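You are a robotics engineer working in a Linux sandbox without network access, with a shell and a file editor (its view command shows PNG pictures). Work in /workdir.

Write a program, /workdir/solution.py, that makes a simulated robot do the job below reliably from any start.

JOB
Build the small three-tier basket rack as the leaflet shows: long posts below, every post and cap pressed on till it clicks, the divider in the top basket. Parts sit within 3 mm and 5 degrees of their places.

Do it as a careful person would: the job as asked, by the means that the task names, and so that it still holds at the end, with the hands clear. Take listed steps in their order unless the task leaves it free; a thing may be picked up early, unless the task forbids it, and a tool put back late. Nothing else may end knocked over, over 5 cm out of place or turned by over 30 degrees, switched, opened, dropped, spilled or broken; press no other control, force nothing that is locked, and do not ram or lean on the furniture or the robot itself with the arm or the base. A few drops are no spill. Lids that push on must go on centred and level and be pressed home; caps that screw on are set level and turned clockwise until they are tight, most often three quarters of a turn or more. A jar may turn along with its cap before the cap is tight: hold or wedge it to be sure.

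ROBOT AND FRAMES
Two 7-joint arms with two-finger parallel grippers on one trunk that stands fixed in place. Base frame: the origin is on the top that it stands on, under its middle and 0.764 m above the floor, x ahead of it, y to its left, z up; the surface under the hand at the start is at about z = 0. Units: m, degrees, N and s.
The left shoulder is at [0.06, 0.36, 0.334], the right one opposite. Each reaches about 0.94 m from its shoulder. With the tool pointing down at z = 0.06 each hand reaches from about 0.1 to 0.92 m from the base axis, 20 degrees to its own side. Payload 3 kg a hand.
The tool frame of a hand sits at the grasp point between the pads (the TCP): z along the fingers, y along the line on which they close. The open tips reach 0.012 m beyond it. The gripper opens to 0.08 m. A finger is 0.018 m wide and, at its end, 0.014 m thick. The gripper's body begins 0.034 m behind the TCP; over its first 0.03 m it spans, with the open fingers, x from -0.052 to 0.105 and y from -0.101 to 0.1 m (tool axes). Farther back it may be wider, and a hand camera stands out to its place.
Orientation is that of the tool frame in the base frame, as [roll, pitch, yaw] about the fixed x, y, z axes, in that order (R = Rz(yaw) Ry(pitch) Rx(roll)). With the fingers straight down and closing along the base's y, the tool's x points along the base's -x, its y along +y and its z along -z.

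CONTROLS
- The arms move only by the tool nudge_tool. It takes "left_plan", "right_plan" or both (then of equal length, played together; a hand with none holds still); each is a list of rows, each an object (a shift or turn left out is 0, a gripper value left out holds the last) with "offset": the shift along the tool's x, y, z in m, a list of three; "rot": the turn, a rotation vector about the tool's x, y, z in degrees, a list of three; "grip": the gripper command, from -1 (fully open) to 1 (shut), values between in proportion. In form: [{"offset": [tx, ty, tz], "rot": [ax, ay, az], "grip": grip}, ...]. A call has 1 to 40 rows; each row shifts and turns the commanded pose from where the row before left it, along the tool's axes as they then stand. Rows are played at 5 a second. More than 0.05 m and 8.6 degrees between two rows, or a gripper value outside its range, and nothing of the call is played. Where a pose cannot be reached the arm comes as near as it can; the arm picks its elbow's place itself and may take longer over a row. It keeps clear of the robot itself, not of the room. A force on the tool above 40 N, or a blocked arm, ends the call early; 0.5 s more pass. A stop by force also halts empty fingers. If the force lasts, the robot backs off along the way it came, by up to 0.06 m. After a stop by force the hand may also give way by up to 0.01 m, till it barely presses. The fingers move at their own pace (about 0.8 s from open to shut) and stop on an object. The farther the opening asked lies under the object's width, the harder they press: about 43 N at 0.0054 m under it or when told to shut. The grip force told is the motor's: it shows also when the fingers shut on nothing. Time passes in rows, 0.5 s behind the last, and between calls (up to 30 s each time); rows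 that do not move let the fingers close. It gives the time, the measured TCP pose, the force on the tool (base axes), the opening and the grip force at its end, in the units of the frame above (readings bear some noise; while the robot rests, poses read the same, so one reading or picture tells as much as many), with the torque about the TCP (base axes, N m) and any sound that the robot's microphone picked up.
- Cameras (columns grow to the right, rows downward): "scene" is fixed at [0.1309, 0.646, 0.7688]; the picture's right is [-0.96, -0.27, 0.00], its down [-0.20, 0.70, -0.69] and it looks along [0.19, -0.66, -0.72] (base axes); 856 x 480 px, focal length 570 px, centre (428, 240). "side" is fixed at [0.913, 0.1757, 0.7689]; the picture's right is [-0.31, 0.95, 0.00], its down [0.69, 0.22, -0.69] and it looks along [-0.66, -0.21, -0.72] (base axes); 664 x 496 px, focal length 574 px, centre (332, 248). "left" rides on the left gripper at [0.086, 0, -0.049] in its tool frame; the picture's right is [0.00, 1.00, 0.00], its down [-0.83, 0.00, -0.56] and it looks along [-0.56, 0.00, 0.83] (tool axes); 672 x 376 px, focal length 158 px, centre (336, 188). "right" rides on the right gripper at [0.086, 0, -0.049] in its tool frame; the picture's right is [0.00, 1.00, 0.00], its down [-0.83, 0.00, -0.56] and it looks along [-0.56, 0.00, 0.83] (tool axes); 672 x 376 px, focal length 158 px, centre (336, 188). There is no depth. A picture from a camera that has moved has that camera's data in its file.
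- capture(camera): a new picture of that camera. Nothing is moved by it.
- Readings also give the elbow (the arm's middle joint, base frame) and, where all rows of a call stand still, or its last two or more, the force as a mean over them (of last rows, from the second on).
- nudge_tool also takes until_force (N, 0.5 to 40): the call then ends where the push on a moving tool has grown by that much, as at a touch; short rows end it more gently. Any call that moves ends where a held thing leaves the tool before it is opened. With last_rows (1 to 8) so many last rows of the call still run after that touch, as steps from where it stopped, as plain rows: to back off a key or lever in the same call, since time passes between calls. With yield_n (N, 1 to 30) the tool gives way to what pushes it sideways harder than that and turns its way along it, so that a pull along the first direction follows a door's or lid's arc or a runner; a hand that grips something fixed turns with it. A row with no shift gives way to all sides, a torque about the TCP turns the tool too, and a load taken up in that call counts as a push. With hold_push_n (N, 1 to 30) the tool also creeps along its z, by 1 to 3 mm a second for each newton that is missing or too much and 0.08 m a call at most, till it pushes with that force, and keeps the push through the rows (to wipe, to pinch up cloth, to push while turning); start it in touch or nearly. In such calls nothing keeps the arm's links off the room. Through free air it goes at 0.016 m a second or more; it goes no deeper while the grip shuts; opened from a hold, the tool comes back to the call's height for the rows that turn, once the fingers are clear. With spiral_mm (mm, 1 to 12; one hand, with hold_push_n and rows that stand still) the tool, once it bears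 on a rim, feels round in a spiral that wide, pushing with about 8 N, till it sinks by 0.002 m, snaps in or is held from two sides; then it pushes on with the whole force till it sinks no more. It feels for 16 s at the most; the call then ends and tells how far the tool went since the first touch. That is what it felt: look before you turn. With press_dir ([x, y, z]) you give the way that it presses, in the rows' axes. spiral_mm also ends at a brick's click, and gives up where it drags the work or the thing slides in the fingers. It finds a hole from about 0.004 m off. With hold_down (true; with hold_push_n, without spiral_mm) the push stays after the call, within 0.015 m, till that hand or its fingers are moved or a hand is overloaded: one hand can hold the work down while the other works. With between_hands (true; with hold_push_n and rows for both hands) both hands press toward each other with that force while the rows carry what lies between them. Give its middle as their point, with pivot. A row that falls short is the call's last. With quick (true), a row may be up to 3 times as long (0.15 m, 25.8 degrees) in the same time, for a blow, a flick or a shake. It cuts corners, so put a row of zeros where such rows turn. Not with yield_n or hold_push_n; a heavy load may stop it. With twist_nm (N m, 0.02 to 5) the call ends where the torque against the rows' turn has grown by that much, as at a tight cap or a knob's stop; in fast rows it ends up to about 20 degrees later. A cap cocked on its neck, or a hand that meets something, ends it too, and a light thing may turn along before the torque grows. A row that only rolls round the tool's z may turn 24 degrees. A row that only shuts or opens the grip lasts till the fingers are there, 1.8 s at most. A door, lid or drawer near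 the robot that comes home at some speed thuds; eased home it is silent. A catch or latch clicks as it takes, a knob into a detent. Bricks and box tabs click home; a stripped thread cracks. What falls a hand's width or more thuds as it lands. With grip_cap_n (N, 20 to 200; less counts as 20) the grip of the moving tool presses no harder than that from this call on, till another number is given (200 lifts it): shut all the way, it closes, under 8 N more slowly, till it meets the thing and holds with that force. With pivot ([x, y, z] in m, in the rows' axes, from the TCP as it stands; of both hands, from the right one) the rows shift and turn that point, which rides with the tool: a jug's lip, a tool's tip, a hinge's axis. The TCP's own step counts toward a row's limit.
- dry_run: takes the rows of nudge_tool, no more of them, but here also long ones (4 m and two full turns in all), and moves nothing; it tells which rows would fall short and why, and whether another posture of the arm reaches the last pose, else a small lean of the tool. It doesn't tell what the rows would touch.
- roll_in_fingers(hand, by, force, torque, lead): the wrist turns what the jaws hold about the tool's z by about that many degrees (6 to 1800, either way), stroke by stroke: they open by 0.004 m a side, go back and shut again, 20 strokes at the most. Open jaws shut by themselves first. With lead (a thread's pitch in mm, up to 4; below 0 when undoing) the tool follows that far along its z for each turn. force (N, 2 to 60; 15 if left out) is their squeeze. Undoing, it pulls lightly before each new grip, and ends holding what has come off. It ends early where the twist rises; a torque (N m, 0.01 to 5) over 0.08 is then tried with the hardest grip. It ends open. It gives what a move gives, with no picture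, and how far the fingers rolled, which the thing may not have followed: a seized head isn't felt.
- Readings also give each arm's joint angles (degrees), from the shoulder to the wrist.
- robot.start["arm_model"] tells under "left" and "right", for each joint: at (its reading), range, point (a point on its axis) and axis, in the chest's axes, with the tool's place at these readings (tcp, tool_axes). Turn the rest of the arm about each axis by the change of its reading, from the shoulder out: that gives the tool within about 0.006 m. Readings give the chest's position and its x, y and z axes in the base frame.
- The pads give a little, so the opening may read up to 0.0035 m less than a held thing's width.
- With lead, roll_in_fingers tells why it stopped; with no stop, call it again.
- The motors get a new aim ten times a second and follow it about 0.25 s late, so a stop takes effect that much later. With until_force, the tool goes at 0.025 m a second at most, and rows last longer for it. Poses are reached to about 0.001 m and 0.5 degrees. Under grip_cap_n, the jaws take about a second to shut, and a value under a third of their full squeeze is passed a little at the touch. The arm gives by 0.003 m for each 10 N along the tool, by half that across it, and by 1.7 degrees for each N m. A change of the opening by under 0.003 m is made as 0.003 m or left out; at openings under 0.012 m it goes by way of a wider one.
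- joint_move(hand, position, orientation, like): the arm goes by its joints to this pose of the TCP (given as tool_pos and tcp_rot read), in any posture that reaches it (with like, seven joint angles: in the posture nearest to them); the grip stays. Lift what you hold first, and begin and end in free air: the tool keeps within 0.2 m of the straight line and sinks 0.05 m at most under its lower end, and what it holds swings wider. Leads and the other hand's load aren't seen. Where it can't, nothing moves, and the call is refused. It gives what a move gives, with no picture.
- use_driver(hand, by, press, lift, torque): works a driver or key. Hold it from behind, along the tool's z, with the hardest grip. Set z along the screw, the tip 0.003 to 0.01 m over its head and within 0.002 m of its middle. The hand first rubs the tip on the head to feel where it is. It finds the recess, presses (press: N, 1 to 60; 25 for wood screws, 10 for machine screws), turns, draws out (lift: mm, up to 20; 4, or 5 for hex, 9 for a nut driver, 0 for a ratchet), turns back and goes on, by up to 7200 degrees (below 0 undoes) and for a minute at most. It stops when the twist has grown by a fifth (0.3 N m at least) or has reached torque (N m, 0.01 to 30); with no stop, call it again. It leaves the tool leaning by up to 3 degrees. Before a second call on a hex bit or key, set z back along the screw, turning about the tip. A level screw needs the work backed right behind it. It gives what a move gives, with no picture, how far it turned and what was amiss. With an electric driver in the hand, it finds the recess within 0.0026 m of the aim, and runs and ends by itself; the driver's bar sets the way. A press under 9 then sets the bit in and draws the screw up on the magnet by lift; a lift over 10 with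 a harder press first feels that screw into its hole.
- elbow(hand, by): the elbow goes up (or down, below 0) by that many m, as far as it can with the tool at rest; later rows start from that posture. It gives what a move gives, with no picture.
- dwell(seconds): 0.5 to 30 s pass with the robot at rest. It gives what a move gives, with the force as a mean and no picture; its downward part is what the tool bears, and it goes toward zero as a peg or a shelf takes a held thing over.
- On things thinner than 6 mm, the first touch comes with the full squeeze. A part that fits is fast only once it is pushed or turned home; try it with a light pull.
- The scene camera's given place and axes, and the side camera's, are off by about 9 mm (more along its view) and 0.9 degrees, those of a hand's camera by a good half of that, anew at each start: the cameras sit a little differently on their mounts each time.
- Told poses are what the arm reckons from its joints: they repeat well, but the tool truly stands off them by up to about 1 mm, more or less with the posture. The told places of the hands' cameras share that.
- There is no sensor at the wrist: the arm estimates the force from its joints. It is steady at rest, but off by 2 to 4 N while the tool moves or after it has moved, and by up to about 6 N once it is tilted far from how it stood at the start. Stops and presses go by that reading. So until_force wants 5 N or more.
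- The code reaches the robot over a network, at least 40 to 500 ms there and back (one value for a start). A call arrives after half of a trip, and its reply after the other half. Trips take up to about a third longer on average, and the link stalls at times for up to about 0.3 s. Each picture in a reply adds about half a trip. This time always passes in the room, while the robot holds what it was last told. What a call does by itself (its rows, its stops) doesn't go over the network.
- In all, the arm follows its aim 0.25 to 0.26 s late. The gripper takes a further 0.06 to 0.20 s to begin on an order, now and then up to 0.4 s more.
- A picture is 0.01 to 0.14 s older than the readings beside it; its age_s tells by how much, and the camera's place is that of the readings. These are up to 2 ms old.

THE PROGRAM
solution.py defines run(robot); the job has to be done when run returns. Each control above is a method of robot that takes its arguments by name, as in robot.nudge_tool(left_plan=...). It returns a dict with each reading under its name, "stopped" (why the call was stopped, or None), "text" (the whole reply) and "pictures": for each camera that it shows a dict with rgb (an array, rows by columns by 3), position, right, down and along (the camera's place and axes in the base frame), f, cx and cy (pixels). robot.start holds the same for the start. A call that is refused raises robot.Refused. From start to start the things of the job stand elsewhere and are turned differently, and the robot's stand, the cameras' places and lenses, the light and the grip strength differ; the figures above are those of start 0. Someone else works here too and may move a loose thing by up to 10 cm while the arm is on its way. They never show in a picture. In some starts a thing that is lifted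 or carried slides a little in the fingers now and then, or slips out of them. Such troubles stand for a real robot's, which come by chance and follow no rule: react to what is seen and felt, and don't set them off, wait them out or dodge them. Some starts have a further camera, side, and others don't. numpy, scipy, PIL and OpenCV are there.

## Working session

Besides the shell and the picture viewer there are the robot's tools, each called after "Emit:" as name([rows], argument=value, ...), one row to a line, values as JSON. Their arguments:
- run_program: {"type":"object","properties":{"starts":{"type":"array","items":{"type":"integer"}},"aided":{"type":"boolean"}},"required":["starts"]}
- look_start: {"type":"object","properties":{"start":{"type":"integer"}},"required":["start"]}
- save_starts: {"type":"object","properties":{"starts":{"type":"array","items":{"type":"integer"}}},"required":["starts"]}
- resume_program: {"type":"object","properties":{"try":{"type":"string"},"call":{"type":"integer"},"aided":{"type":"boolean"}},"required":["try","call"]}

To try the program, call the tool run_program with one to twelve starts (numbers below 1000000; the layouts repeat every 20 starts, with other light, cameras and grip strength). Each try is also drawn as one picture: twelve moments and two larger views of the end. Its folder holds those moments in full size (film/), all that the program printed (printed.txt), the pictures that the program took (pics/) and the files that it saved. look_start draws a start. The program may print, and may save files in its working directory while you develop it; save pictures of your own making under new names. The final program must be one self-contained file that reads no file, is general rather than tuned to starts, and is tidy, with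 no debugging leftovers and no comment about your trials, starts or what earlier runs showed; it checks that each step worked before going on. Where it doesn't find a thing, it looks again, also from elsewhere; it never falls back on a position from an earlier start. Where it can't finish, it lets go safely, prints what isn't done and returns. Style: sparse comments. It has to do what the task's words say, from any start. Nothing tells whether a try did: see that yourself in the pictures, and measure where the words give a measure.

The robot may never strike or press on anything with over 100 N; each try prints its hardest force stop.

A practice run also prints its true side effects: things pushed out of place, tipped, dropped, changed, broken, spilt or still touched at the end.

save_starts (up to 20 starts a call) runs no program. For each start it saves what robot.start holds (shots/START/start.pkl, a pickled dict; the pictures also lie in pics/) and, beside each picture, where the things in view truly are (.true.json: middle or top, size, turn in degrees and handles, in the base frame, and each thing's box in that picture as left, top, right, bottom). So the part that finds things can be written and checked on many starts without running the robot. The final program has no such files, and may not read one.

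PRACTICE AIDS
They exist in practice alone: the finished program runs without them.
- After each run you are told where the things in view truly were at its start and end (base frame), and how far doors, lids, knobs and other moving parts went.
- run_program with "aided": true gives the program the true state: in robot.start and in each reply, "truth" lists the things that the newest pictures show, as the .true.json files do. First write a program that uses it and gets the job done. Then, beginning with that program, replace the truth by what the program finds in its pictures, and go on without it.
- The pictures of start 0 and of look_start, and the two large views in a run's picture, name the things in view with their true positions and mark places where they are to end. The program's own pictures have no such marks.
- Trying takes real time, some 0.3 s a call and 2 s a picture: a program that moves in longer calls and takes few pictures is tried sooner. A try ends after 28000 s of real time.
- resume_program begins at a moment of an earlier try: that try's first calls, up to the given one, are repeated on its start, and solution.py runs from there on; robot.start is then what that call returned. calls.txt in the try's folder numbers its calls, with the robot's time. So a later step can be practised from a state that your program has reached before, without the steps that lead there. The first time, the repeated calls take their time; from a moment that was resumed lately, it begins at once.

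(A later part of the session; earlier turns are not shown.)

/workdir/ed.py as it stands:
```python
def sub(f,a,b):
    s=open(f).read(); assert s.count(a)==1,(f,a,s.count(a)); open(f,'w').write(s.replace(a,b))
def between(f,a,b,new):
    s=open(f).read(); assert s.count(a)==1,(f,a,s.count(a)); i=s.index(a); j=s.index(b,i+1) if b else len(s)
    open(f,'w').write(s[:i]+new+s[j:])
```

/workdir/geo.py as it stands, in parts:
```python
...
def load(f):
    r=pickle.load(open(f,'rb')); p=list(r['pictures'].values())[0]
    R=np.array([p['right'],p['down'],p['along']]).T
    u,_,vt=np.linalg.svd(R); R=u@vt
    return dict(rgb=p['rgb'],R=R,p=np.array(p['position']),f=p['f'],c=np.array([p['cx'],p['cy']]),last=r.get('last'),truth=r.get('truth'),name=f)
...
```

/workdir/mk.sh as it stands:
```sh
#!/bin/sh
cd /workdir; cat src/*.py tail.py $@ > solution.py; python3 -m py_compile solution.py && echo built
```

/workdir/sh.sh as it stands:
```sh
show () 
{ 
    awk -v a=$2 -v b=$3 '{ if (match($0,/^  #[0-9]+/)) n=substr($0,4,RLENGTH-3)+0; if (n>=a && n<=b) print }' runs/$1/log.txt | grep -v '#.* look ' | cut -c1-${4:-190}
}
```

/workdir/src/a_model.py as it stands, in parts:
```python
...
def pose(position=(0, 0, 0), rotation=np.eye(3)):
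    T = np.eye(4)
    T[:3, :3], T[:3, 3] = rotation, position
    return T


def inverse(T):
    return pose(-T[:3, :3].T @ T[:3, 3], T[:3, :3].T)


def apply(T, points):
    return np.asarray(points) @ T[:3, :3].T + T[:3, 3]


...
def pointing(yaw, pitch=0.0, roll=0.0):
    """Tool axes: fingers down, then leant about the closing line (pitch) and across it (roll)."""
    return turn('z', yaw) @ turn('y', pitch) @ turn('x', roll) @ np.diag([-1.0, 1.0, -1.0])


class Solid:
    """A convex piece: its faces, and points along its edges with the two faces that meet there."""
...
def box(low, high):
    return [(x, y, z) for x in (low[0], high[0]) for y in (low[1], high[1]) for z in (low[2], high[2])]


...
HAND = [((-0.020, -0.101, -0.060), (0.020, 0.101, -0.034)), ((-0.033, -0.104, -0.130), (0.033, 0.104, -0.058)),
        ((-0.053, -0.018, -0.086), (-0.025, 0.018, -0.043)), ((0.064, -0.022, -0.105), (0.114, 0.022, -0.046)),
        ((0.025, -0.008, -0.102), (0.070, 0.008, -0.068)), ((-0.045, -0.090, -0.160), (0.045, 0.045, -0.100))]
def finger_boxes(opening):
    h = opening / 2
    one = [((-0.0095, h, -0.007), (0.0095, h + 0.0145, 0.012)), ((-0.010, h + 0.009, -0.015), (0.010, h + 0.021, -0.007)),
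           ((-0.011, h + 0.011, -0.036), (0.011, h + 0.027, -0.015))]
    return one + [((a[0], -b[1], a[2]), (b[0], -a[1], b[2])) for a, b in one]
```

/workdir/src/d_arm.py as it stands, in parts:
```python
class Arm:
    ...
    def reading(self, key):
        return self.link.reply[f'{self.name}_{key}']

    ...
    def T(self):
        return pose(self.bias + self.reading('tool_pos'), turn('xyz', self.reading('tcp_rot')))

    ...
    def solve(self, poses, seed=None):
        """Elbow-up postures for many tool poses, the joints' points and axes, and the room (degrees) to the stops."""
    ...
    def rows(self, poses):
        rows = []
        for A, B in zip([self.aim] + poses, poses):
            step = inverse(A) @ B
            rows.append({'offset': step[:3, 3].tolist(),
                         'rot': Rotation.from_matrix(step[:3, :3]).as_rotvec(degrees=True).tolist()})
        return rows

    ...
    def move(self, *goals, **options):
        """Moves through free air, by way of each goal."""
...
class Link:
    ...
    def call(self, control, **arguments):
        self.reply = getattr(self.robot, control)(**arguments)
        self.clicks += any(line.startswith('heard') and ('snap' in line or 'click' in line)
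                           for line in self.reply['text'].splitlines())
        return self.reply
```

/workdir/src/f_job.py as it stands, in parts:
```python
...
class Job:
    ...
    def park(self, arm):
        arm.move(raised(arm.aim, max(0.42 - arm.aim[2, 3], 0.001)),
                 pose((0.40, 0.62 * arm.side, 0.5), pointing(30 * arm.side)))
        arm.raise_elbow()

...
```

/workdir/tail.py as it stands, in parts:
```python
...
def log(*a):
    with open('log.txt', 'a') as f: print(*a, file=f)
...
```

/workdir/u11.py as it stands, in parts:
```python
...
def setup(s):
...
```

View /workdir/start0/pics/000_scene.png

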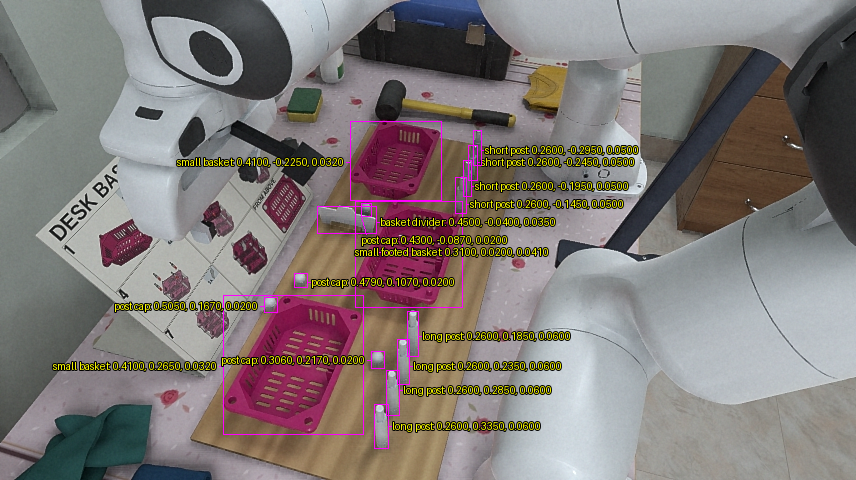

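```bash
cd /workdir && cat e2.py; cat runs/014_start1/log.txt | cut -c1-330 | tail -40; cat runs/014_start1/printed.txt | head -40 | cut -c1-400; cat u14.py
```

```text
def run(robot):
    j = Job(robot); _S['job'] = j; L, R = j.world.arms
    for a in (L, R): j.park(a)
    L.move(pose((0.36, -0.1, 0.33), pointing(-60)))
    def dry(goal):
        r = robot.dry_run(left_plan=L.rows(L.between(L.aim, goal))); return r
    r = dry(pose((0.36, -0.2, 0.3), pointing(-60))); log({k: v for k, v in r.items() if k != 'pictures'})
    r = dry(pose((0.1, -0.36, 0.3), pointing(-60))); log({k: v for k, v in r.items() if k != 'pictures'})
    for x, y, z in ((0.254, -0.368, 0.27), (0.254, -0.368, 0.07), (0.217, -0.347, 0.07), (0.217, -0.347, 0.27), (0.25, -0.27, 0.27)):
        out = []
        for yaw in range(-210, 91, 30):
            rows = L.rows([pose((0.42, y, z), pointing(yaw))] if 0 else L.between(L.aim, pose((0.42, y, z), pointing(yaw)))[::6])
            P = L.between(L.aim, pose((0.42, y, z), pointing(yaw))); P = P[3::4] + [P[-1], pose((x, y, z), pointing(yaw))]
            t = robot.dry_run(left_plan=L.rows(P))['text']
            out.append((yaw, t[t.index('short by'):][9:14] + ('m' if 'meet' in t else '') if 'short by' in t else 'ok'))
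        log(x, y, z, out)
    T = L.T; q = L.solve([T])[0][0]; log(q, L.joints)
    r = j.link.call('joint_move', hand='left', position=list(map(float, L.reading('tool_pos'))), orientation=list(map(float, L.reading('tcp_rot'))), like=q.tolist()); log(r['text'][:300])
  #1 t4 l17 [399.8 620.1 499.9] F[0.1 1.2 0.6] w80.1  [-12 -25 -20 118  -8  86   0] 
  #2 t8 r17 [ 399.6 -620.5  500.3] F[-0.4  1.   1.1] w80.1  [-15 -25 -18 118  -7  86  -1] 
  #3 t13 l23 [ 359.5 -100.5  330.8] F[1.6 2.1 1. ] w80.1  [ 29   0  28 118   0  61  -3] 
{'stopped': None, 'text': 'every row is in reach', 'every row is in reach': '', 'truth': [{'name': 'small footed basket', 'centre': [0.307, -0.055, 0.041], 'size': [0.2, 0.136, 0.063], 'yaw': -90.0, 'tilt': 0, 'foot_top_z': [0.009, 0.072]}, {'name': 'small basket', 'centre': [0.408, 0.19, 0.032], 'size': [0.2, 0.136, 0.046], 'ya
{'stopped': None, 'text': 'left hand would fall short: row 6, 7, 8, 9, 10, 11 (row 6: the arm would meet the other arm; short by 0.028 m and 0.0 degrees; no clear posture reaches the last pose from here)', 'left hand would fall short': 'row 6, 7, 8, 9, 10, 11 (row 6: the arm would meet the other arm; short by 0.028 m and 0.0 deg
0.254 -0.368 0.27 [(-210, '0.022'), (-180, '0.022'), (-150, '0.021'), (-120, '0.022'), (-90, '0.022'), (-60, '0.021'), (-30, '0.021'), (0, '0.021'), (30, '0.021'), (60, '0.021'), (90, '0.021')]
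0.254 -0.368 0.07 [(-210, '0.009'), (-180, '0.009'), (-150, '0.009'), (-120, '0.009'), (-90, '0.009'), (-60, '0.009'), (-30, '0.008'), (0, '0.008'), (30, '0.009'), (60, '0.009'), (90, '0.009')]
0.217 -0.347 0.07 [(-210, 'ok'), (-180, 'ok'), (-150, 'ok'), (-120, '0.038m'), (-90, '0.048m'), (-60, '0.046m'), (-30, '0.049m'), (0, '0.055m'), (30, '0.041m'), (60, '0.104m'), (90, '0.046m')]
0.217 -0.347 0.27 [(-210, 'ok'), (-180, 'ok'), (-150, 'ok'), (-120, '0.02 m'), (-90, '0.023m'), (-60, '0.004m'), (-30, '0.028m'), (0, '0.03 m'), (30, '0.009m'), (60, '0.025m'), (90, '0.022m')]
0.25 -0.27 0.27 [(-210, 'ok'), (-180, 'ok'), (-150, 'ok'), (-120, 'ok'), (-90, 'ok'), (-60, 'ok'), (-30, 'ok'), (0, '0.007m'), (30, 'ok'), (60, 'ok'), (90, 'ok')]
[ 42.51   0.38  14.45 118.33  -0.1   61.2   -3.07] [ 29.1   0.4  27.9 118.4  -0.2  61.2  -3. ]
  #4 t18 ljoint_move [ 359.7 -100.1  331.1] F[1.5 2.  1.2] w80.1  [ 29   0  28 118   0  61  -3] 
time: 18.1
left_tool_pos: [0.3597, -0.1001, 0.3311]
left_tcp_rot: [180.0, 0.2, 120.0]
left_ft_force: [1.5, 2.0, 1.2]
left_ft_torque: [-0.19, 0.14, 0.13]
left_gripper_width: 0.0801
left_grip_force: 0.1
left_joint angles: [29.1, 0.3, 27.9, 118.4, -0.1, 61.2, -3.0]
left_elbow: [0.1059, 0.2901, 0.6501]

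from u11 import *
for s in map(int,sys.argv[1:]):
    arms,P,F,b=setup(s); t=time.time(); out=[]
    W=World(arms); W.board=b; W.rack=[F]; W.loose=[p for p in P if p is not F]; last=None
    while W.to_do:
        kind,slots=W.to_do[0]
        if len(slots) in (4,) or kind=='basket':
          for _ in range(6):
            m=W.clearing_move()
            if not m: break
            out.append(f'[cap {(m.part.T[:2,3]*1000).round().astype(int)}>{(m.target[:2,3]*1000).round().astype(int)} {m.arm.name[0]}{m.cost:.1f}]'); m.part.T=m.target; last=m.arm
        m=W.next_move(last)
        if not m:
            out.append(f'FAIL {kind} {[(p.T[:2,3]*1000).round() for p in W.loose if p.kind==kind]}'); W.to_do.pop(0); continue
        c=m.cost-8*np.linalg.norm((m.part.middle-F.middle)[:2])
        out.append(f'{kind[0]}{m.arm.name[0].upper()}{c:.1f}'+(f'/{ang(m.part.T@m.grasp)[1]}' if ang(m.part.T@m.grasp)[1] else '')); last=m.arm
        m.part.T=F.T@slots.pop(m.target); W.loose.remove(m.part); W.rack.append(m.part)
        if not slots: W.to_do.pop(0)
    print(s,round(time.time()-t),' '.join(out),flush=True)
```

```bash
cd /workdir && python3 - <<'E'
from ed import *
sub('src/a_model.py','''def inverse(T):
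    return pose(-T[:3, :3].T @ T[:3, 3], T[:3, :3].T)
''','''def inverse(T):
    return np.linalg.inv(T)
''')
E
cat > e2.py <<'E'
def run(robot):
    j = Job(robot); _S['job'] = j; L, R = j.world.arms; out = []
    for a in (L, R): j.park(a)
    for A, B in ((L, R), (R, L)):
        s = A.side
        A.move(pose((0.36, -0.1 * s, 0.3), pointing(-60 * s)))
        for th, z, yaw in product((10, 40, 70) if s > 0 else (10,), (0.07, 0.17, 0.27, 0.36), range(-210, 91, 30)):
            at = lambda r: pose((0.06 + r * np.cos(np.radians(th)), s * (-0.36 + r * np.sin(np.radians(th))), z), pointing(yaw * s))
            P = A.between(A.aim, pose((0.36, -0.15 * s, z), pointing(yaw * s))); P = P[3::4] + [P[-1]]; n = len(P)
            rs = np.arange(0.30, 0.12, -0.006); P += [at(r) for r in rs]
            t = robot.dry_run(**{A.name + '_plan': A.rows(P)})['text']
            k = int(t[t.index('(row ') + 5:].split(':')[0]) - 1 - n if '(row ' in t else len(rs) - 1
            out.append((A.name, th, z, yaw, k, P[n + k], t))
        j.park(A)
    pickle.dump(out, open('col.pkl', 'wb'))
    # flipped shoulder reset
    L.move(pose((0.40, 0.2, 0.4), pointing(0)))
    q = L.solve([L.T])[0][0]
    pos, rot = list(map(float, L.reading('tool_pos'))), list(map(float, L.reading('tcp_rot')))
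    for like in ([q[0] - 170, -q[1], q[2] + 140, q[3], q[4], q[5], q[6]], q.tolist()):
        try: j.link.call('joint_move', hand='left', position=pos, orientation=rot, like=list(map(float, like)))
        except robot.Refused as e: log('refused', e)
E
./mk.sh e2.py
```

```text
built
```

Emit:
run_program(starts=[1], aided=true)

```text
start 1: the program ran to its end; ended at 56 s after 185 calls; force stops 0; side effects: none; picture: runs/015_start1/film.png
truly, at the start (base frame, m): small footed basket middle [0.307, -0.055, 0.041], turned -90.0 degrees; small basket middle [0.408, 0.19, 0.032], turned -90.0 degrees; small basket middle [0.399, -0.316, 0.032], turned -125.0 degrees; basket divider middle [0.446, -0.116, 0.035], turned -90.0 degrees; long post middle [0.258, 0.111, 0.06], turned -90.0 degrees; long post middle [0.258, 0.161, 0.06], turned -90.0 degrees; long post middle [0.259, 0.211, 0.06], turned -90.0 degrees; long post middle [0.259, 0.261, 0.06], turned -90.0 degrees; short post middle [0.256, -0.219, 0.05], turned -90.0 degrees; short post middle [0.255, -0.269, 0.05], turned -90.0 degrees; short post middle [0.255, -0.319, 0.05], turned -90.0 degrees; short post middle [0.254, -0.369, 0.05], turned -90.0 degrees; post cap middle [0.422, 0.045, 0.02], turned -90.0 degrees; post cap middle [0.467, 0.056, 0.02], turned 171.0 degrees; post cap middle [0.482, -0.066, 0.02], turned -48.0 degrees; post cap middle [0.511, 0.078, 0.02], turned -65.0 degrees
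truly, at the end (base frame, m): small footed basket middle [0.307, -0.055, 0.041], turned -90.0 degrees; small basket middle [0.408, 0.19, 0.032], turned -90.0 degrees; small basket middle [0.399, -0.316, 0.032], turned -125.0 degrees; basket divider middle [0.446, -0.116, 0.035], turned -90.0 degrees; long post middle [0.258, 0.111, 0.06], turned -90.0 degrees; long post middle [0.258, 0.161, 0.06], turned -90.0 degrees; long post middle [0.259, 0.211, 0.06], turned -90.0 degrees; long post middle [0.259, 0.261, 0.06], turned -90.0 degrees; short post middle [0.256, -0.219, 0.05], turned -90.0 degrees; short post middle [0.255, -0.269, 0.05], turned -90.0 degrees; short post middle [0.255, -0.319, 0.05], turned -90.0 degrees; short post middle [0.254, -0.369, 0.05], turned -90.0 degrees; post cap middle [0.422, 0.045, 0.02], turned -90.0 degrees; post cap middle [0.467, 0.056, 0.02], turned 171.0 degrees; post cap middle [0.482, -0.066, 0.02], turned -48.0 degrees; post cap middle [0.511, 0.078, 0.02], turned -65.0 degrees
```

```bash
cd /workdir && tail -4 runs/015_start1/log.txt | cut -c1-250; cat > c1.py <<'E'
from u11 import *
arms,P,F,b=setup(1); D=pickle.load(open('runs/015_start1/col.pkl','rb'))
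hand=np.vstack([Solid(box(*b),0.006).edges[:,0] for b in HAND+finger_boxes(0.08)])
row=None
for name,th,z,yaw,k,T,t in D:
    A=arms[name=='right']; c=np.array([0.06,-0.36*A.side])
    if (name,th,z)!=row: print('\n',name[0],th,z,end=': '); row=(name,th,z)
    if 'meet' not in t.split(';')[0] or k<0: print('-' if k<0 else '.',end=' '); continue
    H=apply(T,hand); d=np.linalg.norm(H[:,:2]-c,axis=1); i=d.argmin()
    print(f'{yaw}:{np.linalg.norm(T[:2,3]-c)*1000:.0f}/{d[i]*1000:.0f}',end=' ')
E
python3 c1.py
```

```text
  #6 t42 r26 [ 400.1 -620.7  499.6] F[-0.8  0.1  0.6] w80.1  [-13 -25 -19 118  -8  86   0] 
  #7 t45 l14 [399.6 199.4 399.9] F[-0.7  2.4  0.8] w80.1  [ 12 -34  12 140   7  73  19] 
  #8 t51 ljoint_move [399.3 199.5 400.1] F[0.3 0.7 0.6] w80.1  [-128   36  158  140  -13   74   37] 
  #9 t56 ljoint_move [399.7 199.2 400.4] F[0.3 1.  0.5] w80.1  [ 18 -33   6 140   3  73  22] 

 l 10 0.07: -210:156/87 -180:150/95 -150:156/100 -120:174/80 -90:198/91 -60:192/83 -30:174/91 0:204/88 30:204/91 60:246/151 90:198/91 
 l 10 0.17: -210:168/96 -180:168/113 -150:168/112 -120:168/74 -90:168/61 -60:168/59 -30:174/91 0:174/58 30:210/97 60:252/157 90:168/61 
 l 10 0.27: -210:132/68 -180:132/77 -150:144/88 -120:174/80 -90:180/73 -60:156/47 -30:186/102 0:186/70 30:162/51 60:180/89 90:180/73 
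 l 10 0.36: . . -150:126/70 -120:156/63 -90:156/50 . -30:144/65 0:138/22 30:126/22 60:162/74 90:156/50 
 l 40 0.07: -210:198/89 -180:156/87 -150:150/95 -120:156/100 -90:174/80 -60:198/91 -30:198/89 0:174/91 30:210/94 60:210/97 90:180/89 
 l 40 0.17: -210:168/59 -180:162/91 -150:162/107 -120:162/106 -90:174/80 -60:174/67 -30:168/59 0:162/80 30:174/58 60:234/121 90:186/95 
 l 40 0.27: -210:192/83 -180:174/101 -150:174/119 -120:168/112 -90:216/120 -60:222/115 -30:186/77 0:222/133 30:228/112 60:186/74 90:216/122 
 l 40 0.36: -210:150/41 -180:150/82 -150:150/95 -120:156/100 -90:198/103 -60:204/97 -30:150/41 0:186/102 30:192/76 60:156/45 90:198/106 
 l 70 0.07: -210:198/91 -180:198/89 -150:180/106 -120:180/125 -90:180/124 -60:180/85 -30:198/91 0:198/89 30:180/96 60:210/94 90:204/91 
 l 70 0.17: -210:210/103 -180:210/101 -150:192/116 -120:192/137 -90:192/135 -60:192/97 -30:210/103 0:192/83 30:192/107 . 90:186/74 
 l 70 0.27: -210:246/139 -180:240/131 -150:198/121 -120:198/143 -90:198/141 -60:222/126 -30:246/139 0:234/125 30:222/133 60:300/184 90:240/127 
 l 70 0.36: -210:228/121 -180:216/107 -150:174/101 -120:174/119 -90:174/118 -60:204/109 -30:228/121 0:216/107 30:186/102 60:300/184 90:198/85 
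 r 10 0.07: -210:156/75 -180:150/95 -150:156/100 -120:174/84 -90:198/91 -60:192/83 -30:174/92 0:204/88 30:198/85 60:240/144 90:198/91 
 r 10 0.17: -210:162/80 -180:162/107 -150:162/106 -120:162/74 -90:162/56 -60:162/53 -30:168/87 0:168/52 30:204/91 60:246/150 90:156/50 
 r 10 0.27: -210:132/56 -180:126/71 -150:132/76 -120:168/79 -90:174/67 -60:156/47 -30:180/97 0:180/64 30:162/51 60:174/80 90:174/67 
 r 10 0.36: . . . -120:150/64 -90:150/44 . -30:138/67 0:138/22 . 60:150/57 90:150/44 
```

```bash
cd /workdir && . ./sh.sh; show 013_start3 296 304 260; echo; show 013_start2 190 210 230; echo; show 013_start2 255 272 230; grep -h "passed its limit" runs/01[0-2]*/log.txt | cut -c1-250
```

```text
  #296 t608 l1 [468.9   8.8  28.1] F[-0.4  0.   1.4] w17.3   
  #297 t609 l3 [468.8   8.8  58.5] F[-1.6 -1.8  0. ] w17.3   
stand 
  #298 t614 l22 [479.7 279.8 143.3] F[-1.8 -2.4  0.7] w17.3  [ 32   0 -21 151   0  28   0] 
  #299 t616 l4 [479.3 279.7  47.3] F[-1.3 -0.3  0.3] w17.3   
  #300 t618 l5 [479.6 279.1  32.1] F[-0.7 -1.8  0. ] w17.3 u8  
  #301 t620 l6 [479.9 279.2  28.1] F[-1.7 -0.7  0.2] w17.3 u5  stops so far: 1, the hardest at 40 N | stopped in row 6 (left hand): the force on the tool passed its limit at 40 N (the readings are from after the stop); the commanded pose is now the measured on
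let_go 
  #302 t622 l1 [479.9 279.3  27.9] F[-2.1 -0.9  0.3] w17.3   stops so far: 1, the hardest at 40 N
  #303 t623 l1 [479.9 279.3  27.9] F[-1.7 -0.7  0.4] w27.4   stops so far: 1, the hardest at 40 N
  #304 t625 l4 [479.6 279.5  66.3] F[-0.8 -1.1 -0.4] w27.4   stops so far: 1, the hardest at 40 N

  #190 t325 r5 [345.3 263.2  78.2] F[-0.3  1.2 -0.5] w30.0   
  #192 t326 r1 [345.1 262.7  70.3] F[0.2 0.9 0. ] w30.0   
  #193 t327 r4 [345.7 262.8  55.4] F[0.  0.9 0.5] w30.0 u9  
  #194 t329 r1 [345.9 262.9  55.7] F[0.3 0.9 0.9] w8.7   
  #195 t330 r3 [344.8 263.1  85.9] F[ 0.3  0.6 -2.1] w8.4   
mount 
  #196 t332 r14 [333.6 236.4 248.6] F[ 0.7  1.9 -1.8] w0.0  [ 35  26  37 102 -30  57  -3] stopped in row 6 (right hand): the held thing left the tool; the commanded pose is now the measured one
TROUBLE in mount: right arm: stopped in row 6 (right hand): the held thing left the tool; the commanded pose is now the measured one
back_off 
  #197 t333 r4 [333.3 236.1 288.6] F[ 1.5  1.7 -3.3] w0.0   
  #198 t338 r19 [333.9 236.2 288.6] F[ 1.6  1.4 -1. ] w79.4  [ 46  22  22  97  -9  63 101] 
  #199 t340 r5 [333.8 236.6 179.1] F[1.1 1.9 1.3] w79.4   
  #201 t345 r18 [334.  236.9 179.6] F[ 1.9  1.6 -1.9] w79.4  [ 30  36  41 101 -28  54  -8] 
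  #202 t346 relbow [333.9 236.9 179.6] F[ 1.4  1.8 -1.5] w79.4  [ 40  32  29 101 -19  52 -13] 
  #203 t347 r2 [333.7 235.8 179.6] F[ 1.2  1.9 -0.8] w79.4   
  #205 t352 r18 [333.7 235.9 179.2] F[ 0.3  2.3 -0.1] w79.4  [  24   40   49  101  -36   56 -124] 
  #206 t353 relbow [333.9 235.9 179.6] F[-0.6  2.1 -0.2] w79.4  [  41   31   28  102  -18   51 -133] 
  #207 t354 r2 [333.7 236.1 179.3] F[-0.2  2.  -0.4] w79.4   
update 
  parts [('basket', [435, -242, 32], 0), ('short post', [248, -141, 50], 0), ('divider', [440, -42, 36], 0), ('cap', [414, 38, 21], 0), ('short post', [247, -193, 50], 0), ('short post', [245, -243, 50], 0), ('cap', [296, 181, 20]
take basket [330.8 292.5  32.4] right cost 2.4 yaw 89 pitch -0
  #209 t361 r19 [393.6 292.4 178.9] F[-0.1  1.3 -1.2] w30.4  [ 54  46  10  71   1  68 -28] 
  #210 t362 r4 [393.3 291.9  81.3] F[ 1.5  1.4 -0.9] w30.4   

  sight hold change [-0.  -0.  -0.  -0.1  0.1  0. ] rack [312.4  10.9  60.1] 88.9 lean 0.0 share held 0.61 rack 0.93
  #256 t412 r1 [376.4  11.1 186.7] F[ 0.5  0.8 -0.2] w8.7   
  #257 t413 r1 [376.7  11.7 179.7] F[-0.2  1.6  0.4] w8.7   
  #258 t414 r1 [376.7  11.7 179.7] F[-0.4  1.4  0.8] w8.7   
  #259 t416 r14 [376.7  11.7 177.8] F[-0.3  1.8  1.8] w8.7 u6  stopped in row 8 (right hand): the force on the tool changed by as much as was asked; the commanded pose now lies on the row's line, as far along as the tool got
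  #260 t418 r5 [376.8  11.8 197.7] F[ 1.   1.7 -1.7] w8.7   
  sight hold change [-0.   0.1 -0.   0.  -0.   0. ] rack [312.4  10.9  60. ] 88.9 lean 0.0 share held 0.67 rack 0.00
TROUBLE in mount: the rack is no longer where it was
back_off 
  #262 t420 r4 [376.8  10.5 237.2] F[ 1.5  2.3 -2.4] w8.7   
  #263 t424 r18 [376.9   9.  260.6] F[ 0.3  2.  -2. ] w8.7  [ 32  -6  18 136   2  49  77] 
  #265 t429 r18 [376.8   9.1 259.7] F[ 0.2  1.8 -2.3] w8.0  [ 36  -5  13 136   2  49 -42] 
  #267 t433 r18 [377.1   9.4 260.3] F[ 0.1  2.5 -2.6] w8.0  [  41   -5    8  136    2   49 -162] 
update 
  parts [('basket', [436, -242, 32], 0), ('short post', [248, -143, 50], 0), ('divider', [440, -44, 36], 0), ('cap', [414, 38, 21], 0), ('short post', [246, -194, 50], 0), ('short post', [244, -245, 50], 0), ('cap', [296, 181, 20]
mount 
  #269 t438 r18 [378.9  14.5 259.5] F[ 0.3  1.2 -0.1] w8.0  [ 36  -1  12 130   8  58 -49] 
  #270 t439 r2 [378.2  13.9 226.3] F[-0.9  2.1  0.1] w0.0   stopped in row 2 (right hand): the held thing left the tool; the commanded pose is now the measured one
TROUBLE in mount: right arm: stopped in row 2 (right hand): the held thing left the tool; the commanded pose is now the measured one
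  #271 t445 r26 [ 400.3 -620.7  498.9] F[0.6 0.6 0.3] w0.0  [-13 -25 -19 118  -8  86   0] 
  #127 t210 r4 [254.9 -66.7  84.6] F[ 1.7 -1.3 -0.3] w0.0   stops so far: 1, the hardest at 40 N | stopped in row 1 (right hand): the force on the tool passed its limit at 40 N (the readings are from after the stop); the commanded pose is now the mea
```

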